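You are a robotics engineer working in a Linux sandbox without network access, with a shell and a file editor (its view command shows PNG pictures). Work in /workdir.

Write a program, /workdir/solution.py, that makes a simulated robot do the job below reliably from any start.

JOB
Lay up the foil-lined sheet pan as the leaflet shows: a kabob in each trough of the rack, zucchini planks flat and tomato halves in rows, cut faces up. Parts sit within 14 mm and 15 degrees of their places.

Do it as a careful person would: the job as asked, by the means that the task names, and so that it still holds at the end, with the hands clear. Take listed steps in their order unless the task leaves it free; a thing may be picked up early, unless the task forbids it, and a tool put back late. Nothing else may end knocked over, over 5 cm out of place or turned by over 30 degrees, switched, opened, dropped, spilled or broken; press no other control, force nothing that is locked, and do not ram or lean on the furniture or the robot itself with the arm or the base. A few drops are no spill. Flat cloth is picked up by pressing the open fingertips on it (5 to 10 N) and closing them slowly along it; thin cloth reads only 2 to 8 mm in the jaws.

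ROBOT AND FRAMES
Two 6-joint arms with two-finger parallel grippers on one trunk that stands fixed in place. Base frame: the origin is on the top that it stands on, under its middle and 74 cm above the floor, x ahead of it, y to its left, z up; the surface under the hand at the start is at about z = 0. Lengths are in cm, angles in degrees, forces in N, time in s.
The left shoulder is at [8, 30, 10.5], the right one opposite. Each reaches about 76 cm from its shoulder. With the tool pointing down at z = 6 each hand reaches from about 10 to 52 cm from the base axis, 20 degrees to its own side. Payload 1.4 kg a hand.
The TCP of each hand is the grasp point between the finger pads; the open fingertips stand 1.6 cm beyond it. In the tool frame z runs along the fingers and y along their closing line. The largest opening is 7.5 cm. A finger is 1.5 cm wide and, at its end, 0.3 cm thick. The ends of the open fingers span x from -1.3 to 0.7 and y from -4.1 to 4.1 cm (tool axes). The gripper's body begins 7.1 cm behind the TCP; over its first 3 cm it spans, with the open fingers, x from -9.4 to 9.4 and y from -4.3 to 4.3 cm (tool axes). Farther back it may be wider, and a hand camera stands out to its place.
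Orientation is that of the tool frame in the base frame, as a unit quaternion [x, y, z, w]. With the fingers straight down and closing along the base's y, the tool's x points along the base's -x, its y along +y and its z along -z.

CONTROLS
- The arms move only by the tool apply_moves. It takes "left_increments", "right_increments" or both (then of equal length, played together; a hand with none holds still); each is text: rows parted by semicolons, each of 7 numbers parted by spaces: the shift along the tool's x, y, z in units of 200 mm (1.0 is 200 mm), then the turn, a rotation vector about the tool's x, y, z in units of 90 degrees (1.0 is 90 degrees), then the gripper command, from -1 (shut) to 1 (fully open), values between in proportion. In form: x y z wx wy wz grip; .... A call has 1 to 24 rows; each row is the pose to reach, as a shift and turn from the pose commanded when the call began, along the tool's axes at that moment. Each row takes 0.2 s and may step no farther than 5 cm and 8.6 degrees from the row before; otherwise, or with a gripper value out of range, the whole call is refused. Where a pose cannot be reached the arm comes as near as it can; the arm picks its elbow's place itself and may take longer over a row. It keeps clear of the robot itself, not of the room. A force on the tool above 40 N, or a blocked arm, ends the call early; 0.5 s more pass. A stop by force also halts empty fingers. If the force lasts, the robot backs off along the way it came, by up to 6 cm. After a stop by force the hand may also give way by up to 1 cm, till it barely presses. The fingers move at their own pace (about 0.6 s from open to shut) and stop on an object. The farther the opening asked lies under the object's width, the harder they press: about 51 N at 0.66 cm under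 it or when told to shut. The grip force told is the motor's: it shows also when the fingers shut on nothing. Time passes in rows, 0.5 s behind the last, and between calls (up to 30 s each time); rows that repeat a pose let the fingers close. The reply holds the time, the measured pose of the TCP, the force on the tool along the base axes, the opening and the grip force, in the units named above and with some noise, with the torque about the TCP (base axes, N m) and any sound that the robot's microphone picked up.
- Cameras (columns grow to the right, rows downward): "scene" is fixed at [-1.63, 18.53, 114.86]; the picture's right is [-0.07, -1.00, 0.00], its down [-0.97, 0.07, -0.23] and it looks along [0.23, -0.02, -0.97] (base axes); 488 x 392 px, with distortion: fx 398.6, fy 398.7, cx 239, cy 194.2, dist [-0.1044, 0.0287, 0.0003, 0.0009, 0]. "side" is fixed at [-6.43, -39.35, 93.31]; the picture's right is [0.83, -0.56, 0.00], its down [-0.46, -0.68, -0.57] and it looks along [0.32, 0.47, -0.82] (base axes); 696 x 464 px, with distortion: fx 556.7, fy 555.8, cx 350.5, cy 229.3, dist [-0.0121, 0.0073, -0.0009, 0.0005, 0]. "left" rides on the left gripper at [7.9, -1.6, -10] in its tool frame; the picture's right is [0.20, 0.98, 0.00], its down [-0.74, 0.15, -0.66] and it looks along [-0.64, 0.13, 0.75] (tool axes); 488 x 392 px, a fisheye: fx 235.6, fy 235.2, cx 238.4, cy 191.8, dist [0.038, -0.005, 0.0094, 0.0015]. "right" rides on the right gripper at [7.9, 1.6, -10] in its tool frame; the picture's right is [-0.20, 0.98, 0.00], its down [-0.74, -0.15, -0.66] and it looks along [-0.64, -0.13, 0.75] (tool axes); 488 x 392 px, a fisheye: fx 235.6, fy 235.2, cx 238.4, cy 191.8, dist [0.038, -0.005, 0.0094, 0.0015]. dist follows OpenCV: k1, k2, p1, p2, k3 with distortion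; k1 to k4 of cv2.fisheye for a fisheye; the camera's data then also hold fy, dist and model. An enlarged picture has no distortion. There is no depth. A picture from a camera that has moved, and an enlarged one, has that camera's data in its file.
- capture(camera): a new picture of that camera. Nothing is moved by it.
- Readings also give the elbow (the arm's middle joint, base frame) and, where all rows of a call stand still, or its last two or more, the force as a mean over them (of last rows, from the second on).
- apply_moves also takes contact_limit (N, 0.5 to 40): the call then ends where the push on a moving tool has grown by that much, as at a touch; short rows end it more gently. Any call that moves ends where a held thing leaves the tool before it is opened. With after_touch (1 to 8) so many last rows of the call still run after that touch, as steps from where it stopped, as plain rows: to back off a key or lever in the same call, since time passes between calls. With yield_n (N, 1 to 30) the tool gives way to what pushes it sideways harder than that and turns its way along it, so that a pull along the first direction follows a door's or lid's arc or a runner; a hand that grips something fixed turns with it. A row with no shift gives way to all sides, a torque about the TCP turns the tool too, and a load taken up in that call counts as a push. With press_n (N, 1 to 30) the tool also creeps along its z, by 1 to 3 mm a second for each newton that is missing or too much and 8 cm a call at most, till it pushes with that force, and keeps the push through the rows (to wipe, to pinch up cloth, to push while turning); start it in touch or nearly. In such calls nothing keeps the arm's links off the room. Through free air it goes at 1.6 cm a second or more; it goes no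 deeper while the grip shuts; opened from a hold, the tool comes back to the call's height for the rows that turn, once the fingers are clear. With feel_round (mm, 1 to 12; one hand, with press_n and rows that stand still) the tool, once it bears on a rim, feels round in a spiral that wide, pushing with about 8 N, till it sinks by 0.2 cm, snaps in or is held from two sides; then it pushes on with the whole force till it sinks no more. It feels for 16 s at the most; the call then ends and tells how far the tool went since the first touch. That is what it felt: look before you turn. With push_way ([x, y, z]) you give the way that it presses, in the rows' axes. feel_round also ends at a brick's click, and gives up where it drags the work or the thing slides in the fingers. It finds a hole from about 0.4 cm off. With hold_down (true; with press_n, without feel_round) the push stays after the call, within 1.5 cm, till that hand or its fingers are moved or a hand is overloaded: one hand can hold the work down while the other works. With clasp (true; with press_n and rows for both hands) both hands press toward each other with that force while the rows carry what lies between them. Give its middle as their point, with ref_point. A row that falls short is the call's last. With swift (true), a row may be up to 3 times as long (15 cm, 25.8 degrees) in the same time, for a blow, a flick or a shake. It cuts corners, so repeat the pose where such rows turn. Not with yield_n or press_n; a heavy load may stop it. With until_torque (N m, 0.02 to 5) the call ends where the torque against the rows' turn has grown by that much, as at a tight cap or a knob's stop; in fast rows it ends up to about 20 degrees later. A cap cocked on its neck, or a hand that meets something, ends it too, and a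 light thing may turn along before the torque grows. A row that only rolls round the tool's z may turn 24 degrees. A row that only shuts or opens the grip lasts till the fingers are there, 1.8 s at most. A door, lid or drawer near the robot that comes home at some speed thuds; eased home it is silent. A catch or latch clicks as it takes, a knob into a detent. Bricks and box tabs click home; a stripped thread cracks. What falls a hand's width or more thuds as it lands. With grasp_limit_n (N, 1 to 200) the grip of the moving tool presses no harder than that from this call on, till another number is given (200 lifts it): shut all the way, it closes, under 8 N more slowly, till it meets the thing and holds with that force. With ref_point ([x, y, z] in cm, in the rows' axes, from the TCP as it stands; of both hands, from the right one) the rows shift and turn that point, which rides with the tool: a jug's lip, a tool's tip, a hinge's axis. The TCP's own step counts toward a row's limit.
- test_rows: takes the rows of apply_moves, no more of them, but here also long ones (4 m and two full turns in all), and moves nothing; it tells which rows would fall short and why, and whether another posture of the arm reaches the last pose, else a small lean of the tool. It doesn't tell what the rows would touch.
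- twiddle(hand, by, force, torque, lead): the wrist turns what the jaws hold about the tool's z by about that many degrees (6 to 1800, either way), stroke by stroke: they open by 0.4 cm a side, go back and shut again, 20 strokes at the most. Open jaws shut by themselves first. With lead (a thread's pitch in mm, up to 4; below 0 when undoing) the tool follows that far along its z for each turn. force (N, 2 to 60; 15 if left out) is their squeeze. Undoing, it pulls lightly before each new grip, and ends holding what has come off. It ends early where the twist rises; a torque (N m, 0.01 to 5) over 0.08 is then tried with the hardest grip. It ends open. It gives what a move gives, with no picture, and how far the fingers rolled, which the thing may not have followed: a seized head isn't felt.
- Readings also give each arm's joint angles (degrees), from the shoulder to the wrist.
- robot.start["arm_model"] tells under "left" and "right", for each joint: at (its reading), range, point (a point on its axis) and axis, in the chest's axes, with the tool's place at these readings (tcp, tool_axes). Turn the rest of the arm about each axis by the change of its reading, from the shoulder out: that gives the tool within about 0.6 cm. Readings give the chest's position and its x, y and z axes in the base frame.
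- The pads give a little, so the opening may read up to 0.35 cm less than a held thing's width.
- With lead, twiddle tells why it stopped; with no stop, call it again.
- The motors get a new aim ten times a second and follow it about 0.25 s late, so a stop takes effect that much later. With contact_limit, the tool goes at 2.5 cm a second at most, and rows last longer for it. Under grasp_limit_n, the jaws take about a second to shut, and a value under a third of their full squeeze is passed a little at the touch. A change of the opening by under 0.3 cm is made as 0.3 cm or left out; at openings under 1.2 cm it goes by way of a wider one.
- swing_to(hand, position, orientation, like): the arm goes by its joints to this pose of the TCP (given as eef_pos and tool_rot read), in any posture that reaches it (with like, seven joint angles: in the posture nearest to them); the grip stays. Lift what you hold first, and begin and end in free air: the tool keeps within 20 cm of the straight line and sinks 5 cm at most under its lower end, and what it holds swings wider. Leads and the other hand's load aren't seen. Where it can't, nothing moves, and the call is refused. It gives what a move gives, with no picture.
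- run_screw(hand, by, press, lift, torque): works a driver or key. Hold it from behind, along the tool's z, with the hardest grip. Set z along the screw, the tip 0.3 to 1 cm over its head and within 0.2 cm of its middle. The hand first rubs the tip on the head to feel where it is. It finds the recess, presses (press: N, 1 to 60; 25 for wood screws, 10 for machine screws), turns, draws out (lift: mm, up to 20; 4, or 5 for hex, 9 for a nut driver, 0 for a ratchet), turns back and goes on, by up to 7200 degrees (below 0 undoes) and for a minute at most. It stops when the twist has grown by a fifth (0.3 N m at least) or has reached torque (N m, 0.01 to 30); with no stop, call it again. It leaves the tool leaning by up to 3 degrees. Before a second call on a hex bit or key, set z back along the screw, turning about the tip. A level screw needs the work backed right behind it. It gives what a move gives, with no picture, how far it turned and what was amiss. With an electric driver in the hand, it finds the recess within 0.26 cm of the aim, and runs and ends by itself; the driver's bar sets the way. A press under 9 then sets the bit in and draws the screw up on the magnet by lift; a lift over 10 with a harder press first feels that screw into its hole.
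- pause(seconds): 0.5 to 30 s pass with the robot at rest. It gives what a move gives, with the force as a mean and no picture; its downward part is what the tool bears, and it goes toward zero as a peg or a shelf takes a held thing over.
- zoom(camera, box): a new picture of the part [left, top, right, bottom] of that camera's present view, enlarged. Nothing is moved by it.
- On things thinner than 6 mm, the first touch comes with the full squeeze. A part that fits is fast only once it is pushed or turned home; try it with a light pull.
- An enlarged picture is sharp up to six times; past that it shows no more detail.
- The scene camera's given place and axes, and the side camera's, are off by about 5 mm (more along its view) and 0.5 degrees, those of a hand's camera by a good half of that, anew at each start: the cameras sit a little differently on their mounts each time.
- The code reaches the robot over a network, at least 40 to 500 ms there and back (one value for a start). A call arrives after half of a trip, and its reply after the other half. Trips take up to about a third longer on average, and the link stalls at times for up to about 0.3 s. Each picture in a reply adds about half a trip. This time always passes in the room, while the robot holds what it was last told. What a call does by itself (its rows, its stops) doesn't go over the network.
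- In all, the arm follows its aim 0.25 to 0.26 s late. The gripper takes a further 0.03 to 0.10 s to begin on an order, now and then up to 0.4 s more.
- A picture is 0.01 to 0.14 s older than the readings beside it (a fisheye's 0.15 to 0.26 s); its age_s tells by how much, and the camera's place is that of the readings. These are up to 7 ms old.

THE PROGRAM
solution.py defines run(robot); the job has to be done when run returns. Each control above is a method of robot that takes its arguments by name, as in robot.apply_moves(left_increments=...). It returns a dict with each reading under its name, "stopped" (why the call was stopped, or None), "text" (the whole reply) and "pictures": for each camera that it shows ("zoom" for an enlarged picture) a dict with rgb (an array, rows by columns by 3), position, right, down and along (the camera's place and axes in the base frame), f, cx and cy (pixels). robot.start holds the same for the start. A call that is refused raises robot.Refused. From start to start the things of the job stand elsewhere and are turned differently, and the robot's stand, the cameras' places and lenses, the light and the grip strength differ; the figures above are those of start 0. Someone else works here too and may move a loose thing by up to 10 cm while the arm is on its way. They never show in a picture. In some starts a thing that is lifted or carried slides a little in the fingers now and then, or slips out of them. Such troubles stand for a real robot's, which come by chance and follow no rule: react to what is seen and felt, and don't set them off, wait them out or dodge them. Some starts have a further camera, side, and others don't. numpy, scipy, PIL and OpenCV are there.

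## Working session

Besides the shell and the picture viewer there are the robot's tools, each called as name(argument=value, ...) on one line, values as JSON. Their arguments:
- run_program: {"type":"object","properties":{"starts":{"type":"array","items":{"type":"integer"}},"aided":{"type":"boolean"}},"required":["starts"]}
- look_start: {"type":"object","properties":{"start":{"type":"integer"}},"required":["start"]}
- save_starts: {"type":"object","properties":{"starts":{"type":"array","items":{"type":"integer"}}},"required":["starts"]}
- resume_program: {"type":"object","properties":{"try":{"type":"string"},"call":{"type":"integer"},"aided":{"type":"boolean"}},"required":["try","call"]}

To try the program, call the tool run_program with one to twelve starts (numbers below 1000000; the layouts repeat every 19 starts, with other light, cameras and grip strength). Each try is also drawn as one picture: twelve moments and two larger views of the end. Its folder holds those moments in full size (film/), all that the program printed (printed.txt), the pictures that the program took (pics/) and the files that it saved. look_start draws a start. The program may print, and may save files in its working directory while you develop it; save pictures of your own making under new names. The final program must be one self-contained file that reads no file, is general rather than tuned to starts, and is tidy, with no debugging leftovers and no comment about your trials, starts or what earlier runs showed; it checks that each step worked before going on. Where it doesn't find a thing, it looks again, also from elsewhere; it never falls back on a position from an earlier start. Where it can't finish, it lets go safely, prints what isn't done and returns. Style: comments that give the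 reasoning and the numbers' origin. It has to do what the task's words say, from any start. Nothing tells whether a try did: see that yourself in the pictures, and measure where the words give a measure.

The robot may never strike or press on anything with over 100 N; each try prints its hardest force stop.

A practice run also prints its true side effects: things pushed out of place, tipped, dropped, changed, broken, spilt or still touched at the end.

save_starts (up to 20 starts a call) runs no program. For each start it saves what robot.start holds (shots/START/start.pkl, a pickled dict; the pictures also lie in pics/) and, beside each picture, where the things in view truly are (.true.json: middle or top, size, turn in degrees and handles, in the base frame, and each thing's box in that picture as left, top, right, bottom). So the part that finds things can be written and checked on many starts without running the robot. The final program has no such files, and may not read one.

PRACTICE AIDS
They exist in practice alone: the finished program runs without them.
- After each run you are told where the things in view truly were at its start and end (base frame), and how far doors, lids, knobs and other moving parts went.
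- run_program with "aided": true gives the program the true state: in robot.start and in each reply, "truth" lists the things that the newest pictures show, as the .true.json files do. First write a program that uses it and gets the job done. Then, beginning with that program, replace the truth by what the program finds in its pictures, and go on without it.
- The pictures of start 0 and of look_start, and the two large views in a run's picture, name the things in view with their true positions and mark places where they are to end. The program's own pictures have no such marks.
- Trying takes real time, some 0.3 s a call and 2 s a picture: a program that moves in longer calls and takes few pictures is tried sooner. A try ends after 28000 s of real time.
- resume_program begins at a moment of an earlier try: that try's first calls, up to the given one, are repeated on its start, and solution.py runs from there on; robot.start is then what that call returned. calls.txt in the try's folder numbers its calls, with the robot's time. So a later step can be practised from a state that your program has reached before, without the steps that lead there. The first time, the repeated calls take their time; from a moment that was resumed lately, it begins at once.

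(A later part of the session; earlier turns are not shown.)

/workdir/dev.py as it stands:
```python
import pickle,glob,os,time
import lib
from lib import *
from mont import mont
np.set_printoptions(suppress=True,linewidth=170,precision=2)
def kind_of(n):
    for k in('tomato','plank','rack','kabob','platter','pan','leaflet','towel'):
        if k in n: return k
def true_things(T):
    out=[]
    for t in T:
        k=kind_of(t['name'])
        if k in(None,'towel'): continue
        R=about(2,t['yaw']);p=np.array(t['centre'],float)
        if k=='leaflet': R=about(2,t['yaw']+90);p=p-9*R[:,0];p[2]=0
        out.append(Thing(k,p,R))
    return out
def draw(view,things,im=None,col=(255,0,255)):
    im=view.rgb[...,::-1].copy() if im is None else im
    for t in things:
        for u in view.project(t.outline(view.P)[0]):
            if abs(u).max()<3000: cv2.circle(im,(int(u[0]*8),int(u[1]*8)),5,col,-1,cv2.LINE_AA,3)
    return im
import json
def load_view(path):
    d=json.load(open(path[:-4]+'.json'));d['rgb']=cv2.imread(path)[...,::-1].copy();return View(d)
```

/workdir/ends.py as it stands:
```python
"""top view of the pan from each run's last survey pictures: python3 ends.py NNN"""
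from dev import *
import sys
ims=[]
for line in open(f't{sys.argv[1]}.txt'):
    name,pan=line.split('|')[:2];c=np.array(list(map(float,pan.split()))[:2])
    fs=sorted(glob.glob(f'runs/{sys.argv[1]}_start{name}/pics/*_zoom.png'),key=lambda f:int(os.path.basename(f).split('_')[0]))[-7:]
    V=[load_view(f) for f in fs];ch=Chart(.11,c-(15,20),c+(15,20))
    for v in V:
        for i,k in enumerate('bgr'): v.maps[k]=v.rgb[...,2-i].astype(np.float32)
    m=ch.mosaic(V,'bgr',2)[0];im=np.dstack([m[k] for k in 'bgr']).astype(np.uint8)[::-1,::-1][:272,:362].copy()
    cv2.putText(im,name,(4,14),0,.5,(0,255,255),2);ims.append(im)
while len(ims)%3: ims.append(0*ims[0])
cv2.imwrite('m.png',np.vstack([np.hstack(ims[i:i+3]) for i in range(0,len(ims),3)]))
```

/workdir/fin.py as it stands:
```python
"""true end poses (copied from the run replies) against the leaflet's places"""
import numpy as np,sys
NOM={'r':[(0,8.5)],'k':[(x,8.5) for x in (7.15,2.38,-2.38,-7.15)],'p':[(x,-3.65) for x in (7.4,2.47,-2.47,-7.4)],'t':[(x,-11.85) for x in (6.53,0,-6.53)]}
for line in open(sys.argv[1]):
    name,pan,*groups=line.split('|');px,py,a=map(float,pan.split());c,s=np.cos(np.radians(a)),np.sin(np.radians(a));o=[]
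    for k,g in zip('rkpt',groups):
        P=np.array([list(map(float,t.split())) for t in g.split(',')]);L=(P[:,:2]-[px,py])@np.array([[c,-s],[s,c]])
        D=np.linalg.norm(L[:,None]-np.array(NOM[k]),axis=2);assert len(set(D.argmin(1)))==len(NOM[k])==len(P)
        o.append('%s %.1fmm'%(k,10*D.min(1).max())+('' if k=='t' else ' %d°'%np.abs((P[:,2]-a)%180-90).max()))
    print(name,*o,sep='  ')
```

View /workdir/m.png

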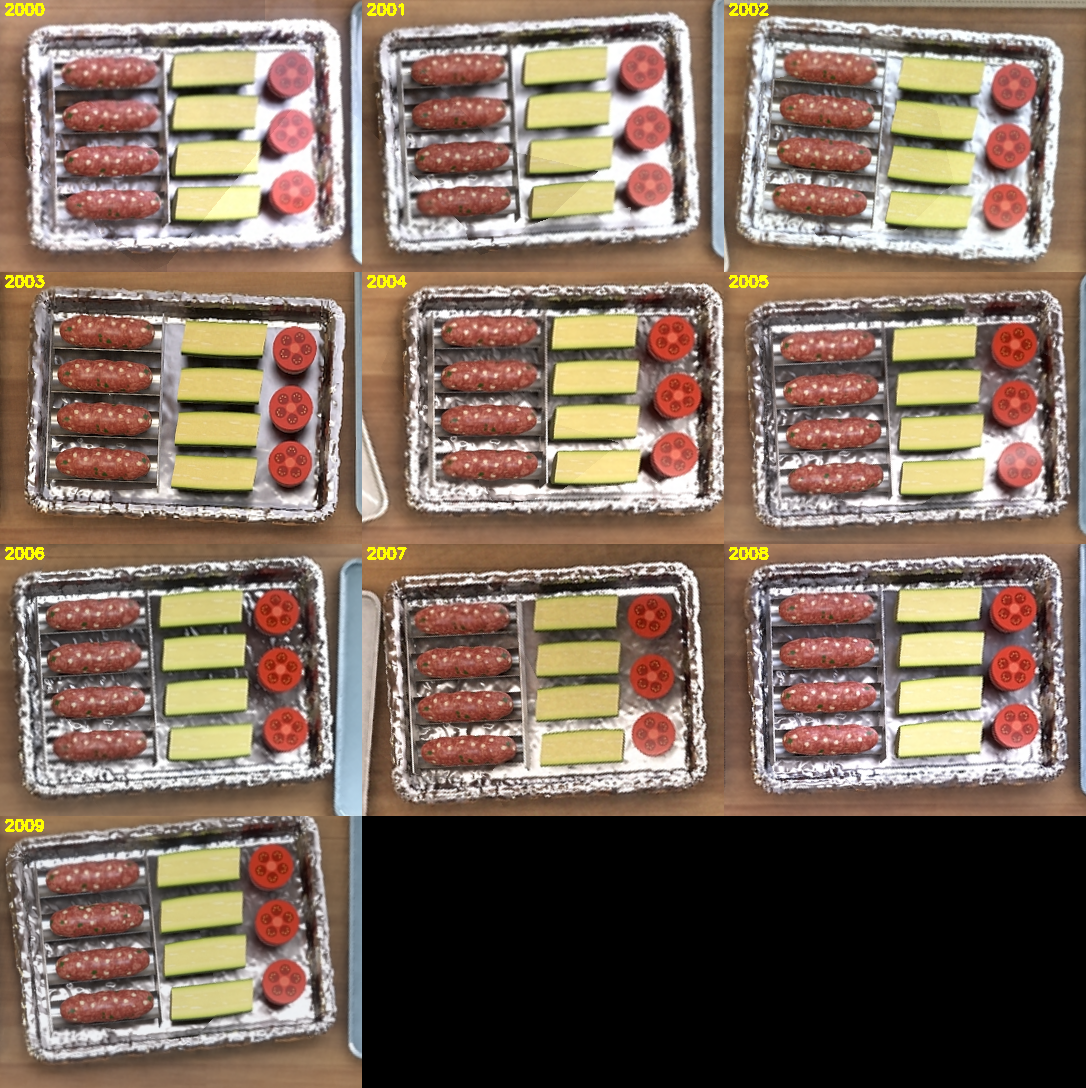

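```bash
cd /workdir; cmp solution.py final_v2.py && echo same
```

```text
same
```

run_program(starts=[2010,2011,2012,2013,2014,2015,2016,2017,2018])

```text
start 2010: the program ran to its end; ended at 1154 s after 611 calls; force stops 0; side effects: none; picture: runs/080_start2010/film.png
truly, at the start (base frame, cm): foil-lined sheet pan middle [37.8, -1.9, 1.2], turned 1.0 degrees; kabob rack middle [32.2, 28.5, 1.7], turned 1.0 degrees; shaped beef kabob middle [46.3, 37.0, 1.9], turned 3.0 degrees; zucchini plank middle [8.6, -12.2, 0.9], turned 35.0 degrees; shaped beef kabob middle [45.8, 31.6, 1.9], turned -1.0 degrees; zucchini plank middle [31.2, -25.2, 1.3], turned -3.0 degrees; shaped beef kabob middle [46.5, 22.6, 1.9], turned -86.0 degrees; zucchini plank middle [61.6, -32.1, 0.9], turned -104.0 degrees; shaped beef kabob middle [59.2, 34.3, 1.5], turned -79.0 degrees; zucchini plank middle [49.3, -28.4, 1.3], turned -95.0 degrees; tomato half middle [30.9, -39.5, 1.6], turned -90.0 degrees; tomato half middle [40.0, -37.7, 1.6], turned 113.0 degrees; tomato half middle [50.9, -42.0, 1.6], turned -63.0 degrees; meat platter middle [39.0, 28.7, 0.6], turned -89.0 degrees; vegetable platter middle [39.4, -33.5, 0.6], turned -90.0 degrees; checked tea towel middle [35.6, -64.0, 1.8], its own corners [[32.6, -56.0, 0.1], [26.8, -61.8, 1.8], [42.5, -74.5, 0.1], [49.5, -59.7, 0.1]], 33% lying open
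truly, at the end (base frame, cm): foil-lined sheet pan middle [37.8, -1.9, 1.2], turned 1.0 degrees; kabob rack middle [37.7, 6.6, 1.7], turned -90.0 degrees; shaped beef kabob middle [35.2, 6.6, 2.9], turned -90.0 degrees; zucchini plank middle [30.5, -5.5, 1.3], turned 92.0 degrees; shaped beef kabob middle [40.1, 6.5, 2.8], turned -90.0 degrees; zucchini plank middle [40.3, -5.4, 1.3], turned 92.0 degrees; shaped beef kabob middle [44.9, 6.6, 2.8], turned 90.0 degrees; zucchini plank middle [35.6, -5.4, 1.3], turned 91.0 degrees; shaped beef kabob middle [30.6, 6.6, 2.9], turned 90.0 degrees; zucchini plank middle [45.3, -5.8, 1.3], turned -89.0 degrees; tomato half middle [38.1, -13.7, 1.6], turned -42.0 degrees; tomato half middle [44.6, -13.6, 1.6], turned 162.0 degrees; tomato half middle [31.4, -13.4, 1.6], turned -140.0 degrees
Not in place: 1 x tomato

start 2011: the program ran to its end; ended at 756 s after 442 calls; force stops 0; side effects: none; picture: runs/080_start2011/film.png
truly, at the start (base frame, cm): foil-lined sheet pan middle [38.4, 6.4, 1.2], turned -3.0 degrees; kabob rack middle [30.3, 37.9, 1.7], turned 2.0 degrees; shaped beef kabob middle [34.0, 58.0, 1.5], turned 136.0 degrees; zucchini plank middle [13.0, -7.2, 0.9], turned -83.0 degrees; shaped beef kabob middle [44.8, 43.7, 1.9], turned 137.0 degrees; zucchini plank middle [32.7, -18.8, 1.3], turned 21.0 degrees; shaped beef kabob middle [58.7, 38.8, 1.5], turned -89.0 degrees; zucchini plank middle [42.7, -19.2, 1.3], turned -88.0 degrees; shaped beef kabob middle [44.3, 30.4, 1.9], turned 0.0 degrees; zucchini plank middle [49.3, -18.4, 1.3], turned -95.0 degrees; tomato half middle [29.7, -29.7, 1.6], turned 172.0 degrees; tomato half middle [39.4, -29.5, 1.6], turned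 -40.0 degrees; tomato half middle [67.7, -19.5, 1.2], turned 57.0 degrees; vegetable platter middle [39.4, -23.5, 0.6], turned -90.0 degrees; meat platter middle [37.1, 38.2, 0.6], turned -88.0 degrees; checked tea towel middle [35.6, -54.0, 1.8], its own corners [[32.6, -46.0, 0.1], [26.8, -51.8, 1.8], [42.5, -64.5, 0.1], [49.5, -49.7, 0.1]], 33% lying open
truly, at the end (base frame, cm): foil-lined sheet pan middle [38.4, 6.4, 1.2], turned -3.0 degrees; kabob rack middle [38.9, 14.9, 1.7], turned 88.0 degrees; shaped beef kabob middle [36.5, 14.8, 2.9], turned -92.0 degrees; zucchini plank middle [30.9, 2.9, 1.3], turned -93.0 degrees; shaped beef kabob middle [41.3, 14.7, 2.9], turned -92.0 degrees; zucchini plank middle [35.9, 2.8, 1.3], turned 87.0 degrees; shaped beef kabob middle [31.6, 15.2, 2.9], turned 88.0 degrees; zucchini plank middle [41.1, 2.5, 1.3], turned -91.0 degrees; shaped beef kabob middle [46.0, 14.5, 2.9], turned 88.0 degrees; zucchini plank middle [46.1, 2.5, 1.3], turned -92.0 degrees; tomato half middle [38.0, -5.6, 1.6], turned -141.0 degrees; tomato half middle [44.6, -5.7, 1.6], turned 80.0 degrees; tomato half middle [31.8, -4.8, 1.6], turned 93.0 degrees
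The pan is laid up as the leaflet shows.

start 2012: the program ran to its end; ended at 1242 s after 585 calls; force stops 0; side effects: none; picture: runs/080_start2012/film.png
truly, at the start (base frame, cm): foil-lined sheet pan middle [27.8, -2.9, 1.2], turned -4.0 degrees; kabob rack middle [20.1, 28.8, 1.7], turned 0.0 degrees; shaped beef kabob middle [34.4, 36.9, 1.9], turned 2.0 degrees; zucchini plank middle [22.8, -47.6, 0.9], turned -169.0 degrees; shaped beef kabob middle [33.8, 31.5, 1.9], turned -2.0 degrees; zucchini plank middle [26.1, -28.4, 1.3], turned -93.0 degrees; shaped beef kabob middle [25.8, 46.0, 1.5], turned -155.0 degrees; zucchini plank middle [32.7, -29.2, 1.3], turned -88.0 degrees; shaped beef kabob middle [33.9, 20.7, 1.9], turned -2.0 degrees; zucchini plank middle [39.3, -28.4, 1.3], turned -95.0 degrees; tomato half middle [-2.1, -16.3, 1.2], turned -170.0 degrees; tomato half middle [52.8, -31.3, 1.2], turned -137.0 degrees; tomato half middle [40.4, -47.2, 1.2], turned -157.0 degrees; vegetable platter middle [29.4, -33.5, 0.6], turned -90.0 degrees; meat platter middle [26.9, 28.8, 0.6], turned -90.0 degrees; leaflet middle [54.7, 1.7, 13.3], turned -86.0 degrees
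truly, at the end (base frame, cm): foil-lined sheet pan middle [27.8, -2.9, 1.2], turned -4.0 degrees; kabob rack middle [28.8, 5.6, 1.7], turned -95.0 degrees; shaped beef kabob middle [26.3, 5.8, 2.9], turned -95.0 degrees; zucchini plank middle [20.3, -6.0, 1.3], turned -94.0 degrees; shaped beef kabob middle [31.1, 5.4, 2.8], turned -95.0 degrees; zucchini plank middle [30.2, -6.7, 1.3], turned -94.0 degrees; shaped beef kabob middle [21.7, 6.3, 2.9], turned 85.0 degrees; zucchini plank middle [35.1, -7.2, 1.3], turned -94.0 degrees; shaped beef kabob middle [36.0, 5.1, 2.9], turned -95.0 degrees; zucchini plank middle [25.2, -6.3, 1.3], turned -94.0 degrees; tomato half middle [26.8, -14.9, 1.6], turned -122.0 degrees; tomato half middle [20.4, -14.3, 1.6], turned -89.0 degrees; tomato half middle [33.4, -15.3, 1.6], turned -144.0 degrees
The kabob needs another try: the held thing left the tool.
The tomato needs another try: the arm cannot get there.
The pan is laid up as the leaflet shows.

start 2013: the program ran to its end; ended at 903 s after 476 calls; force stops 0; side effects: none; picture: runs/080_start2013/film.png
truly, at the start (base frame, cm): foil-lined sheet pan middle [32.4, 18.0, 1.2], turned 0.0 degrees; kabob rack middle [26.5, 48.2, 1.7], turned 2.0 degrees; shaped beef kabob middle [31.1, 64.4, 1.5], turned -9.0 degrees; zucchini plank middle [21.9, -9.2, 1.3], turned -82.0 degrees; shaped beef kabob middle [40.1, 51.3, 1.9], turned 0.0 degrees; zucchini plank middle [28.4, -7.9, 1.3], turned -89.0 degrees; shaped beef kabob middle [40.9, 46.0, 1.9], turned 4.0 degrees; zucchini plank middle [35.1, -8.1, 1.3], turned -84.0 degrees; shaped beef kabob middle [40.7, 70.9, 1.5], turned 104.0 degrees; zucchini plank middle [41.6, -6.8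, 1.3], turned -91.0 degrees; tomato half middle [24.1, -19.3, 1.6], turned -86.0 degrees; tomato half middle [32.9, -20.6, 1.6], turned -14.0 degrees; tomato half middle [29.3, -27.8, 1.2], turned -93.0 degrees; checked tea towel middle [30.6, -44.0, 1.8], its own corners [[27.6, -36.0, 0.1], [21.8, -41.8, 1.8], [37.5, -54.5, 0.1], [44.5, -39.7, 0.1]], 33% lying open; vegetable platter middle [32.1, -12.7, 0.6], turned -86.0 degrees; meat platter middle [33.3, 48.4, 0.6], turned -88.0 degrees
truly, at the end (base frame, cm): foil-lined sheet pan middle [32.4, 18.0, 1.2], turned 0.0 degrees; kabob rack middle [32.5, 26.8, 1.7], turned 90.0 degrees; shaped beef kabob middle [30.1, 26.7, 2.9], turned 90.0 degrees; zucchini plank middle [30.1, 14.3, 1.3], turned -90.0 degrees; shaped beef kabob middle [34.9, 26.7, 2.8], turned 90.0 degrees; zucchini plank middle [40.0, 14.1, 1.3], turned -91.0 degrees; shaped beef kabob middle [39.7, 26.7, 2.8], turned 90.0 degrees; zucchini plank middle [35.1, 14.1, 1.3], turned -90.0 degrees; shaped beef kabob middle [25.4, 26.2, 2.9], turned -90.0 degrees; zucchini plank middle [25.2, 14.2, 1.3], turned -89.0 degrees; tomato half middle [32.3, 6.0, 1.6], turned -85.0 degrees; tomato half middle [38.9, 6.2, 1.6], turned -146.0 degrees; tomato half middle [25.8, 6.0, 1.6], turned -129.0 degrees
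The kabob needs another try: it is not where it was seen.
The pan is laid up as the leaflet shows.

start 2014: the program ran to its end; ended at 929 s after 457 calls; force stops 0; side effects: none; picture: runs/080_start2014/film.png
truly, at the start (base frame, cm): foil-lined sheet pan middle [25.8, 19.0, 1.2], turned 1.0 degrees; kabob rack middle [16.2, 51.0, 1.8], turned -18.0 degrees; shaped beef kabob middle [35.1, 54.4, 1.9], turned -154.0 degrees; zucchini plank middle [17.4, -9.9, 1.3], turned -81.0 degrees; shaped beef kabob middle [51.0, 64.3, 1.5], turned -27.0 degrees; zucchini plank middle [23.9, -8.5, 1.3], turned -88.0 degrees; shaped beef kabob middle [48.6, 43.6, 1.8], turned 17.0 degrees; zucchini plank middle [30.6, -8.7, 1.3], turned -83.0 degrees; shaped beef kabob middle [33.2, 45.3, 1.9], turned 152.0 degrees; zucchini plank middle [37.1, -7.3, 1.3], turned -90.0 degrees; tomato half middle [18.7, -19.8, 1.6], turned 52.0 degrees; tomato half middle [53.8, -11.7, 1.2], turned -72.0 degrees; tomato half middle [34.1, -20.8, 1.6], turned -160.0 degrees; leaflet middle [56.2, 17.5, 13.3], turned -90.0 degrees; checked tea towel middle [25.6, -44.0, 1.8], its own corners [[22.6, -36.0, 0.1], [16.8, -41.8, 1.8], [32.5, -54.5, 0.1], [39.5, -39.7, 0.1]], 33% lying open; vegetable platter middle [27.7, -13.3, 0.6], turned -85.0 degrees
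truly, at the end (base frame, cm): foil-lined sheet pan middle [25.8, 19.0, 1.2], turned 1.0 degrees; kabob rack middle [25.8, 27.7, 1.7], turned -89.0 degrees; shaped beef kabob middle [28.2, 27.7, 2.9], turned -89.0 degrees; zucchini plank middle [23.5, 15.3, 1.3], turned -88.0 degrees; shaped beef kabob middle [18.7, 27.7, 2.9], turned 91.0 degrees; zucchini plank middle [33.4, 15.3, 1.3], turned -90.0 degrees; shaped beef kabob middle [23.4, 27.7, 2.9], turned 91.0 degrees; zucchini plank middle [28.4, 15.3, 1.3], turned -89.0 degrees; shaped beef kabob middle [33.0, 27.8, 2.8], turned -89.0 degrees; zucchini plank middle [18.7, 15.4, 1.3], turned -89.0 degrees; tomato half middle [25.9, 7.2, 1.6], turned -8.0 degrees; tomato half middle [19.8, 7.3, 1.6], turned -61.0 degrees; tomato half middle [32.4, 7.4, 1.6], turned 79.0 degrees
The pan is laid up as the leaflet shows.

start 2015: the program ran to its end; ended at 700 s after 435 calls; force stops 0; side effects: none; picture: runs/080_start2015/film.png
truly, at the start (base frame, cm): foil-lined sheet pan middle [33.9, 7.5, 1.2], turned -3.0 degrees; kabob rack middle [26.8, 38.0, 1.7], turned 3.0 degrees; shaped beef kabob middle [39.3, 42.5, 1.9], turned -177.0 degrees; zucchini plank middle [24.5, -19.2, 1.3], turned -86.0 degrees; shaped beef kabob middle [32.7, 53.8, 1.6], turned -177.0 degrees; zucchini plank middle [31.1, -18.4, 1.3], turned -93.0 degrees; shaped beef kabob middle [59.2, 43.8, 1.5], turned -25.0 degrees; zucchini plank middle [37.7, -19.2, 1.3], turned -88.0 degrees; shaped beef kabob middle [40.9, 30.7, 1.9], turned 1.0 degrees; zucchini plank middle [44.3, -18.4, 1.3], turned -95.0 degrees; tomato half middle [25.9, -29.5, 1.6], turned -90.0 degrees; tomato half middle [34.0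, -31.1, 1.6], turned -57.0 degrees; tomato half middle [58.1, -23.7, 1.2], turned -121.0 degrees; vegetable platter middle [34.4, -23.5, 0.6], turned -90.0 degrees; meat platter middle [33.6, 38.4, 0.6], turned -87.0 degrees; checked tea towel middle [30.6, -54.0, 1.8], its own corners [[27.6, -46.0, 0.1], [21.8, -51.8, 1.8], [37.5, -64.5, 0.1], [44.5, -49.7, 0.1]], 33% lying open
truly, at the end (base frame, cm): foil-lined sheet pan middle [33.9, 7.5, 1.2], turned -3.0 degrees; kabob rack middle [34.5, 15.5, 1.7], turned -93.0 degrees; shaped beef kabob middle [36.9, 15.3, 2.8], turned 87.0 degrees; zucchini plank middle [31.4, 3.8, 1.3], turned -92.0 degrees; shaped beef kabob middle [32.1, 15.6, 2.8], turned 87.0 degrees; zucchini plank middle [36.4, 3.6, 1.3], turned -92.0 degrees; shaped beef kabob middle [27.3, 15.9, 2.8], turned -93.0 degrees; zucchini plank middle [41.5, 3.4, 1.3], turned -92.0 degrees; shaped beef kabob middle [41.6, 15.1, 2.9], turned 88.0 degrees; zucchini plank middle [26.6, 4.0, 1.3], turned -92.0 degrees; tomato half middle [33.4, -4.5, 1.6], turned -90.0 degrees; tomato half middle [39.8, -4.9, 1.6], turned -104.0 degrees; tomato half middle [27.4, -4.2, 1.6], turned -120.0 degrees
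The pan is laid up as the leaflet shows.

start 2016: the program ran to its end; ended at 860 s after 451 calls; force stops 0; side effects: none; picture: runs/080_start2016/film.png
truly, at the start (base frame, cm): foil-lined sheet pan middle [35.3, 8.7, 1.2], turned -6.0 degrees; kabob rack middle [24.4, 39.6, 1.8], turned -22.0 degrees; shaped beef kabob middle [40.6, 59.0, 1.5], turned 118.0 degrees; zucchini plank middle [19.4, -15.9, 0.9], turned 38.0 degrees; shaped beef kabob middle [68.8, 40.6, 1.5], turned -89.0 degrees; zucchini plank middle [31.5, -14.0, 1.3], turned 2.0 degrees; shaped beef kabob middle [47.3, 42.7, 1.9], turned 124.0 degrees; zucchini plank middle [41.7, -17.7, 1.3], turned -89.0 degrees; shaped beef kabob middle [60.0, 34.3, 1.5], turned -22.0 degrees; zucchini plank middle [48.3, -17.0, 1.3], turned -96.0 degrees; tomato half middle [29.7, -27.9, 1.6], turned -91.0 degrees; tomato half middle [66.3, -26.8, 1.2], turned -56.0 degrees; tomato half middle [51.9, -39.1, 1.2], turned -70.0 degrees; vegetable platter middle [38.3, -21.9, 0.6], turned -91.0 degrees; meat platter middle [39.4, 39.5, 0.6], turned -90.0 degrees; checked tea towel middle [35.6, -54.0, 1.8], its own corners [[32.6, -46.0, 0.1], [26.8, -51.8, 1.8], [42.5, -64.5, 0.1], [49.5, -49.7, 0.1]], 33% lying open
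truly, at the end (base frame, cm): foil-lined sheet pan middle [35.3, 8.7, 1.2], turned -6.0 degrees; kabob rack middle [36.1, 17.3, 1.7], turned 84.0 degrees; shaped beef kabob middle [38.5, 17.1, 2.8], turned 84.0 degrees; zucchini plank middle [37.6, 4.7, 1.3], turned -95.0 degrees; shaped beef kabob middle [29.0, 18.0, 2.9], turned 84.0 degrees; zucchini plank middle [27.6, 5.6, 1.3], turned 85.0 degrees; shaped beef kabob middle [43.3, 16.6, 2.9], turned 84.0 degrees; zucchini plank middle [42.6, 4.1, 1.3], turned -95.0 degrees; shaped beef kabob middle [33.7, 17.5, 2.9], turned -96.0 degrees; zucchini plank middle [32.7, 5.1, 1.3], turned -95.0 degrees; tomato half middle [40.7, -3.9, 1.6], turned -7.0 degrees; tomato half middle [27.9, -2.4, 1.6], turned -19.0 degrees; tomato half middle [34.0, -3.2, 1.6], turned -106.0 degrees
The pan is laid up as the leaflet shows.

start 2017: the program ran to its end; ended at 952 s after 447 calls; force stops 0; side effects: none; picture: runs/080_start2017/film.png
truly, at the start (base frame, cm): foil-lined sheet pan middle [39.1, -3.2, 1.2], turned -1.0 degrees; kabob rack middle [29.7, 29.7, 1.7], turned -3.0 degrees; shaped beef kabob middle [41.2, 48.5, 1.5], turned 115.0 degrees; zucchini plank middle [11.2, -7.9, 0.9], turned -73.0 degrees; shaped beef kabob middle [43.5, 31.7, 1.9], turned -5.0 degrees; zucchini plank middle [33.9, -27.7, 1.3], turned -147.0 degrees; shaped beef kabob middle [43.8, 26.3, 1.9], turned -1.0 degrees; zucchini plank middle [42.7, -29.2, 1.3], turned -88.0 degrees; shaped beef kabob middle [42.9, 20.9, 1.9], turned -5.0 degrees; zucchini plank middle [49.3, -28.4, 1.3], turned -95.0 degrees; tomato half middle [30.9, -39.5, 1.6], turned -90.0 degrees; tomato half middle [30.3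, -47.0, 1.3], turned -118.0 degrees; tomato half middle [59.1, -30.4, 1.2], turned -170.0 degrees; vegetable platter middle [39.4, -33.5, 0.6], turned -90.0 degrees; meat platter middle [36.5, 29.4, 0.6], turned -93.0 degrees; leaflet middle [66.4, -4.8, 13.3], turned -91.0 degrees
truly, at the end (base frame, cm): foil-lined sheet pan middle [39.1, -3.2, 1.2], turned -1.0 degrees; kabob rack middle [39.2, 5.1, 1.7], turned -91.0 degrees; shaped beef kabob middle [31.9, 5.2, 2.9], turned -91.0 degrees; zucchini plank middle [31.9, -6.8, 1.3], turned -91.0 degrees; shaped beef kabob middle [36.7, 5.2, 2.9], turned -91.0 degrees; zucchini plank middle [41.7, -7.0, 1.3], turned -90.0 degrees; shaped beef kabob middle [46.3, 5.0, 2.9], turned -91.0 degrees; zucchini plank middle [46.6, -7.1, 1.3], turned -89.0 degrees; shaped beef kabob middle [41.6, 5.2, 2.8], turned -91.0 degrees; zucchini plank middle [36.8, -7.0, 1.3], turned -90.0 degrees; tomato half middle [45.8, -15.2, 1.6], turned -41.0 degrees; tomato half middle [39.2, -15.3, 1.6], turned -7.0 degrees; tomato half middle [32.7, -15.0, 1.6], turned 34.0 degrees
The pan is laid up as the leaflet shows.

start 2018: the program ran to its end; ended at 793 s after 437 calls; force stops 0; side effects: none; picture: runs/080_start2018/film.png
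truly, at the start (base frame, cm): foil-lined sheet pan middle [37.1, 3.2, 1.2], turned 3.0 degrees; kabob rack middle [32.6, 34.5, 1.7], turned 0.0 degrees; shaped beef kabob middle [46.9, 42.6, 1.9], turned 2.0 degrees; zucchini plank middle [18.5, -8.9, 0.9], turned 103.0 degrees; shaped beef kabob middle [47.1, 33.6, 1.9], turned -171.0 degrees; zucchini plank middle [36.1, -23.4, 1.3], turned -93.0 degrees; shaped beef kabob middle [54.3, 54.2, 1.5], turned 12.0 degrees; zucchini plank middle [42.7, -24.2, 1.3], turned -88.0 degrees; shaped beef kabob middle [46.3, 26.4, 1.9], turned -2.0 degrees; zucchini plank middle [49.3, -23.4, 1.3], turned -95.0 degrees; tomato half middle [30.9, -34.5, 1.6], turned -90.0 degrees; tomato half middle [43.1, -47.1, 1.2], turned -43.0 degrees; tomato half middle [28.4, -20.2, 1.6], turned 117.0 degrees; vegetable platter middle [39.4, -28.5, 0.6], turned -90.0 degrees; meat platter middle [39.4, 34.5, 0.6], turned -90.0 degrees; checked tea towel middle [35.6, -59.0, 1.8], its own corners [[32.6, -51.0, 0.1], [26.8, -56.8, 1.8], [42.5, -69.5, 0.1], [49.5, -54.7, 0.1]], 33% lying open
truly, at the end (base frame, cm): foil-lined sheet pan middle [37.1, 3.2, 1.2], turned 3.0 degrees; kabob rack middle [36.4, 11.7, 1.7], turned -87.0 degrees; shaped beef kabob middle [33.9, 11.7, 2.9], turned -87.0 degrees; zucchini plank middle [39.7, -0.6, 1.3], turned 93.0 degrees; shaped beef kabob middle [38.7, 11.7, 2.9], turned 93.0 degrees; zucchini plank middle [34.7, -0.7, 1.3], turned -87.0 degrees; shaped beef kabob middle [29.2, 11.4, 2.9], turned -87.0 degrees; zucchini plank middle [44.7, -0.2, 1.3], turned -86.0 degrees; shaped beef kabob middle [43.7, 12.1, 2.9], turned -87.0 degrees; zucchini plank middle [29.9, -1.0, 1.3], turned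 -86.0 degrees; tomato half middle [37.6, -8.7, 1.6], turned -29.0 degrees; tomato half middle [31.1, -8.9, 1.6], turned 5.0 degrees; tomato half middle [44.1, -8.5, 1.6], turned -153.0 degrees
The pan is laid up as the leaflet shows.
```

```bash
cd /workdir && cat ends.py && cat rp.py && cat fin.py && cat t079.txt && ls runs | tail -25 && cat runs/080_start2010/printed.txt && ls runs/080_start2010 runs/080_start2010/pics
```

```text
"""top view of the pan from each run's last survey pictures: python3 ends.py NNN"""
from dev import *
import sys
ims=[]
for line in open(f't{sys.argv[1]}.txt'):
    name,pan=line.split('|')[:2];c=np.array(list(map(float,pan.split()))[:2])
    fs=sorted(glob.glob(f'runs/{sys.argv[1]}_start{name}/pics/*_zoom.png'),key=lambda f:int(os.path.basename(f).split('_')[0]))[-7:]
    V=[load_view(f) for f in fs];ch=Chart(.11,c-(15,20),c+(15,20))
    for v in V:
        for i,k in enumerate('bgr'): v.maps[k]=v.rgb[...,2-i].astype(np.float32)
    m=ch.mosaic(V,'bgr',2)[0];im=np.dstack([m[k] for k in 'bgr']).astype(np.uint8)[::-1,::-1][:272,:362].copy()
    cv2.putText(im,name,(4,14),0,.5,(0,255,255),2);ims.append(im)
while len(ims)%3: ims.append(0*ims[0])
cv2.imwrite('m.png',np.vstack([np.hstack(ims[i:i+3]) for i in range(0,len(ims),3)]))
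# replay a survey of a final run from its saved pictures
from dev import *
import sys
def load_pic(path):
    d=json.load(open(path[:-4]+'.json'));d['rgb']=cv2.imread(path)[...,::-1].copy();return d
class FR:
    class Refused(Exception): pass
    def __init__(s,st): s.start=st;s.q=[]
    def test_rows(s,**k): return {}
    def zoom(s,**k): return {'pictures':{'zoom':load_pic(s.q[0])}}
def replay(run,n,J=None,shot=17):
    d=f'runs/{run}/pics/'
    if J is None:
        st=pickle.load(open(f'shots/{shot}/start.pkl','rb'));st['pictures']['scene']=load_pic(d+'000_scene.png')
        J=Job(FR(st))
        for h in J.hands: h.p,h.R=h.reading_for(*h.station(*WAITING[h.side]))
    fs=[f for f in sorted(glob.glob(d+'*_zoom.png')) if int(os.path.basename(f)[:3])>=n]
    views=[load_view(f) for f in fs[:6]]
    J.robot.q=[fs[6]]
    J.expected,J.things=J.things,[]
    J.towel=J.note(views)
    print(n,' '.join('%s(%.1f %.1f %d q%.2f)'%(t.kind[:3],*t.p[:2],t.yaw,t.quality) for t in sorted(J.things,key=lambda t:t.kind)),'towel',len(J.towel))
    return J,views
def mosaic(J,views,name='m.png'):
    ch=Chart(.2)
    for v in views:
        for i,c in enumerate('bgr'): v.maps[c]=v.rgb[...,2-i].astype(np.float32)
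    m=ch.mosaic(views,'bgr',2)[0];im=np.dstack([m[c] for c in 'bgr']).astype(np.uint8)
    im[tuple(ch.index(J.towel[::7]).T)]=(255,255,0)
    for t in J.things:
        P=t.outline(J.scene.P)[0];r=P-J.scene.P;P=J.scene.P+r*((2-J.scene.P[2])/r[:,2:])
        im[tuple(ch.index(P).T)]=(255,0,255) if t.kind not in FOOD else (0,0,0) if t.kind=='plank' else (255,255,255)
    cv2.imwrite(name,cv2.resize(im[::-1,::-1],None,fx=1.5,fy=1.5))
if __name__=='__main__':
    J=None
    for n in map(int,sys.argv[2:]): J,views=replay(sys.argv[1],n,J)
    mosaic(J,views)
"""true end poses (copied from the run replies) against the leaflet's places"""
import numpy as np,sys
NOM={'r':[(0,8.5)],'k':[(x,8.5) for x in (7.15,2.38,-2.38,-7.15)],'p':[(x,-3.65) for x in (7.4,2.47,-2.47,-7.4)],'t':[(x,-11.85) for x in (6.53,0,-6.53)]}
for line in open(sys.argv[1]):
    name,pan,*groups=line.split('|');px,py,a=map(float,pan.split());c,s=np.cos(np.radians(a)),np.sin(np.radians(a));o=[]
    for k,g in zip('rkpt',groups):
        P=np.array([list(map(float,t.split())) for t in g.split(',')]);L=(P[:,:2]-[px,py])@np.array([[c,-s],[s,c]])
        D=np.linalg.norm(L[:,None]-np.array(NOM[k]),axis=2);assert len(set(D.argmin(1)))==len(NOM[k])==len(P)
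        o.append('%s %.1fmm'%(k,10*D.min(1).max())+('' if k=='t' else ' %d°'%np.abs((P[:,2]-a)%180-90).max()))
    print(name,*o,sep='  ')
2000|38.6 -2.9 1|38.3 5.3 91|35.8 5.2 -89,31.0 5.1 91,45.5 5.4 -89,40.7 5.3 -89|41.3 -6.4 -89,31.3 -6.6 91,46.2 -6.3 -87,36.3 -6.6 -88|45.3 -14.5,39.1 -14.5,32.4 -14.8
2001|38.1 -2.0 3|37.8 6.5 -87|30.6 6.2 93,35.4 6.4 -87,40.2 6.7 93,45.0 6.7 93|40.8 -5.6 -86,45.7 -5.3 -86,35.8 -5.8 94,31.0 -6.1 -86|38.7 -14.1,45.3 -13.6,32.5 -14.4
2002|39.7 19.5 -4|40.3 27.8 86|38.0 27.8 -94,42.7 27.5 86,47.5 27.2 86,33.0 28.3 -94|32.1 16.2 86,47.0 14.9 86,42.0 15.7 85,37.0 16.0 85|39.1 7.7,45.7 7.1,32.6 8.0
2003|36.9 17.2 -3|37.6 25.9 88|30.4 26.1 88,40.0 25.8 88,44.8 25.5 88,35.3 25.9 88|44.3 12.7 87,29.5 13.9 87,39.2 13.2 -92,34.4 13.5 -92|36.4 5.5,30.4 5.6,42.9 5.0
2004|37.4 3.0 0|37.6 11.2 -90|30.3 11.3 -90,35.1 11.3 90,39.9 11.2 -90,44.8 11.2 -90|35.0 -0.6 -90,39.9 -0.6 -89,44.9 -0.5 -89,30.1 -0.7 90|43.9 -8.7,31.2 -8.9,37.6 -9.3
2005|33.2 -2.6 3|32.8 5.7 -87|30.5 5.6 -87,35.2 5.9 -87,40.0 6.2 -87,25.7 5.3 -87|35.8 -6.0 -87,40.7 -5.5 -87,26.0 -6.5 93,30.9 -6.3 93|40.3 -14.2,34.0 -14.2,27.3 -14.8
2006|29.4 8.3 3|29.0 16.6 -87|21.8 16.4 93,26.6 16.6 -87,36.2 17.1 -87,31.4 17.0 -87|22.3 4.1 93,32.2 4.7 -87,37.1 5.0 -86,27.3 4.5 -86|30.1 -3.5,23.5 -4.1,36.5 -3.2
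2007|40.2 15.3 3|40.0 24.0 93|32.8 23.6 93,42.4 24.0 93,37.5 23.9 93,47.1 24.2 93|42.9 11.7 -88,48.0 11.9 -88,38.2 11.8 -86,33.2 11.3 -87|40.8 3.6,34.5 3.4,47.4 3.8
2008|38.2 17.8 2|38.1 26.5 92|40.4 26.6 92,30.9 26.3 -88,35.5 26.5 -88,45.2 26.6 92|45.8 14.1 92,41.0 13.8 -88,36.0 14.0 -86,31.1 14.0 -87|45.2 6.1,38.7 6.2,32.4 5.9
2009|37.6 8.1 6|36.9 16.2 -84|34.4 15.8 -84,39.3 16.4 -84,44.0 16.9 -84,29.8 15.3 96|45.4 5.1 -84,40.5 4.8 -83,35.7 4.4 -83,30.8 3.6 97|45.3 -2.7,39.2 -3.5,32.7 -4.3
076_start1271
077_start1271
078_start1271
078_start1442
078_start1504
078_start243
079_start2000
079_start2001
079_start2002
079_start2003
079_start2004
079_start2005
079_start2006
079_start2007
079_start2008
079_start2009
080_start2010
080_start2011
080_start2012
080_start2013
080_start2014
080_start2015
080_start2016
080_start2017
080_start2018
Not in place: 1 x tomato
runs/080_start2010:
calls.txt
film
film.png
pics
printed.txt
solution.py

runs/080_start2010/pics:
000_left.json
000_left.png
000_right.json
000_right.png
000_scene.json
000_scene.png
000_side.json
000_side.png
007_zoom.json
007_zoom.png
008_zoom.json
008_zoom.png
009_zoom.json
009_zoom.png
010_zoom.json
010_zoom.png
011_zoom.json
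011_zoom.png
012_zoom.json
012_zoom.png
013_zoom.json
013_zoom.png
018_left.json
018_left.png
021_left.json
021_left.png
023_left.json
023_left.png
026_left.json
026_left.png
033_right.json
033_right.png
036_right.json
036_right.png
038_right.json
038_right.png
041_right.json
041_right.png
045_zoom.json
045_zoom.png
046_zoom.json
046_zoom.png
047_zoom.json
047_zoom.png
048_zoom.json
048_zoom.png
049_zoom.json
049_zoom.png
050_zoom.json
050_zoom.png
051_zoom.json
051_zoom.png
058_left.json
058_left.png
068_left.json
068_left.png
072_zoom.json
072_zoom.png
073_left.json
073_left.png
084_zoom.json
084_zoom.png
085_zoom.json
085_zoom.png
086_zoom.json
086_zoom.png
087_zoom.json
087_zoom.png
089_zoom.json
089_zoom.png
090_zoom.json
090_zoom.png
091_zoom.json
091_zoom.png
098_left.json
098_left.png
106_left.json
106_left.png
111_zoom.json
111_zoom.png
112_left.json
112_left.png
124_zoom.json
124_zoom.png
125_zoom.json
125_zoom.png
126_zoom.json
126_zoom.png
127_zoom.json
127_zoom.png
128_zoom.json
128_zoom.png
129_zoom.json
129_zoom.png
130_zoom.json
130_zoom.png
136_left.json
136_left.png
145_left.json
145_left.png
148_zoom.json
148_zoom.png
149_left.json
149_left.png
162_zoom.json
162_zoom.png
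163_zoom.json
163_zoom.png
164_zoom.json
164_zoom.png
165_zoom.json
165_zoom.png
166_zoom.json
166_zoom.png
167_zoom.json
167_zoom.png
168_zoom.json
168_zoom.png
174_left.json
174_left.png
181_left.json
181_left.png
185_zoom.json
185_zoom.png
186_left.json
186_left.png
197_zoom.json
197_zoom.png
198_zoom.json
198_zoom.png
199_zoom.json
199_zoom.png
200_zoom.json
200_zoom.png
201_zoom.json
201_zoom.png
202_zoom.json
202_zoom.png
203_zoom.json
203_zoom.png
209_left.json
209_left.png
218_left.json
218_left.png
223_zoom.json
223_zoom.png
224_left.json
224_left.png
236_zoom.json
236_zoom.png
237_zoom.json
237_zoom.png
238_zoom.json
238_zoom.png
239_zoom.json
239_zoom.png
240_zoom.json
240_zoom.png
241_zoom.json
241_zoom.png
242_zoom.json
242_zoom.png
249_right.json
249_right.png
258_right.json
258_right.png
260_zoom.json
260_zoom.png
261_right.json
261_right.png
274_zoom.json
274_zoom.png
275_zoom.json
275_zoom.png
276_zoom.json
276_zoom.png
277_zoom.json
277_zoom.png
278_zoom.json
278_zoom.png
279_zoom.json
279_zoom.png
280_zoom.json
280_zoom.png
286_right.json
286_right.png
294_right.json
294_right.png
297_zoom.json
297_zoom.png
298_right.json
298_right.png
309_zoom.json
309_zoom.png
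310_zoom.json
310_zoom.png
311_zoom.json
311_zoom.png
312_zoom.json
312_zoom.png
313_zoom.json
313_zoom.png
314_zoom.json
314_zoom.png
315_zoom.json
315_zoom.png
321_right.json
321_right.png
333_right.json
333_right.png
339_zoom.json
339_zoom.png
340_right.json
340_right.png
353_zoom.json
353_zoom.png
354_zoom.json
354_zoom.png
355_zoom.json
355_zoom.png
356_zoom.json
356_zoom.png
357_zoom.json
357_zoom.png
358_zoom.json
358_zoom.png
359_zoom.json
359_zoom.png
365_right.json
365_right.png
374_right.json
374_right.png
376_zoom.json
376_zoom.png
377_right.json
377_right.png
389_zoom.json
389_zoom.png
390_zoom.json
390_zoom.png
391_zoom.json
391_zoom.png
392_zoom.json
392_zoom.png
393_zoom.json
393_zoom.png
394_zoom.json
394_zoom.png
395_zoom.json
395_zoom.png
400_zoom.json
400_zoom.png
401_zoom.json
401_zoom.png
402_zoom.json
402_zoom.png
403_zoom.json
403_zoom.png
404_zoom.json
404_zoom.png
405_zoom.json
405_zoom.png
415_right.json
415_right.png
422_right.json
422_right.png
424_zoom.json
424_zoom.png
425_right.json
425_right.png
437_zoom.json
437_zoom.png
438_zoom.json
438_zoom.png
439_zoom.json
439_zoom.png
440_zoom.json
440_zoom.png
441_zoom.json
441_zoom.png
442_zoom.json
442_zoom.png
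443_zoom.json
443_zoom.png
448_zoom.json
448_zoom.png
449_zoom.json
449_zoom.png
450_zoom.json
450_zoom.png
451_zoom.json
451_zoom.png
452_zoom.json
452_zoom.png
453_zoom.json
453_zoom.png
463_right.json
463_right.png
472_right.json
472_right.png
475_zoom.json
475_zoom.png
476_right.json
476_right.png
487_zoom.json
487_zoom.png
488_zoom.json
488_zoom.png
489_zoom.json
489_zoom.png
490_zoom.json
490_zoom.png
491_zoom.json
491_zoom.png
492_zoom.json
492_zoom.png
493_zoom.json
493_zoom.png
499_zoom.json
499_zoom.png
500_zoom.json
500_zoom.png
501_zoom.json
501_zoom.png
502_zoom.json
502_zoom.png
503_zoom.json
503_zoom.png
504_zoom.json
504_zoom.png
513_right.json
513_right.png
522_right.json
522_right.png
525_zoom.json
525_zoom.png
526_right.json
526_right.png
537_zoom.json
537_zoom.png
538_zoom.json
538_zoom.png
539_zoom.json
539_zoom.png
540_zoom.json
540_zoom.png
541_zoom.json
541_zoom.png
542_zoom.json
542_zoom.png
543_zoom.json
543_zoom.png
548_zoom.json
548_zoom.png
549_zoom.json
549_zoom.png
550_zoom.json
550_zoom.png
551_zoom.json
551_zoom.png
552_zoom.json
552_zoom.png
553_zoom.json
553_zoom.png
564_right.json
564_right.png
574_right.json
574_right.png
577_zoom.json
577_zoom.png
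578_right.json
578_right.png
589_zoom.json
589_zoom.png
590_zoom.json
590_zoom.png
591_zoom.json
591_zoom.png
592_zoom.json
592_zoom.png
593_zoom.json
593_zoom.png
594_zoom.json
594_zoom.png
595_zoom.json
595_zoom.png
600_zoom.json
600_zoom.png
601_zoom.json
601_zoom.png
602_zoom.json
602_zoom.png
603_zoom.json
603_zoom.png
604_zoom.json
604_zoom.png
605_zoom.json
605_zoom.png
615_zoom.json
615_zoom.png
616_zoom.json
616_zoom.png
617_zoom.json
617_zoom.png
618_zoom.json
618_zoom.png
619_zoom.json
619_zoom.png
620_zoom.json
620_zoom.png
623_zoom.json
623_zoom.png
624_zoom.json
624_zoom.png
625_zoom.json
625_zoom.png
626_zoom.json
626_zoom.png
627_zoom.json
627_zoom.png
628_zoom.json
628_zoom.png
632_left.json
632_left.png
634_left.json
634_left.png
636_left.json
636_left.png
639_left.json
639_left.png
641_left.json
641_left.png
643_left.json
643_left.png
645_left.json
645_left.png
647_left.json
647_left.png
652_right.json
652_right.png
654_right.json
654_right.png
656_right.json
656_right.png
658_right.json
658_right.png
661_right.json
661_right.png
663_right.json
663_right.png
665_right.json
665_right.png
```

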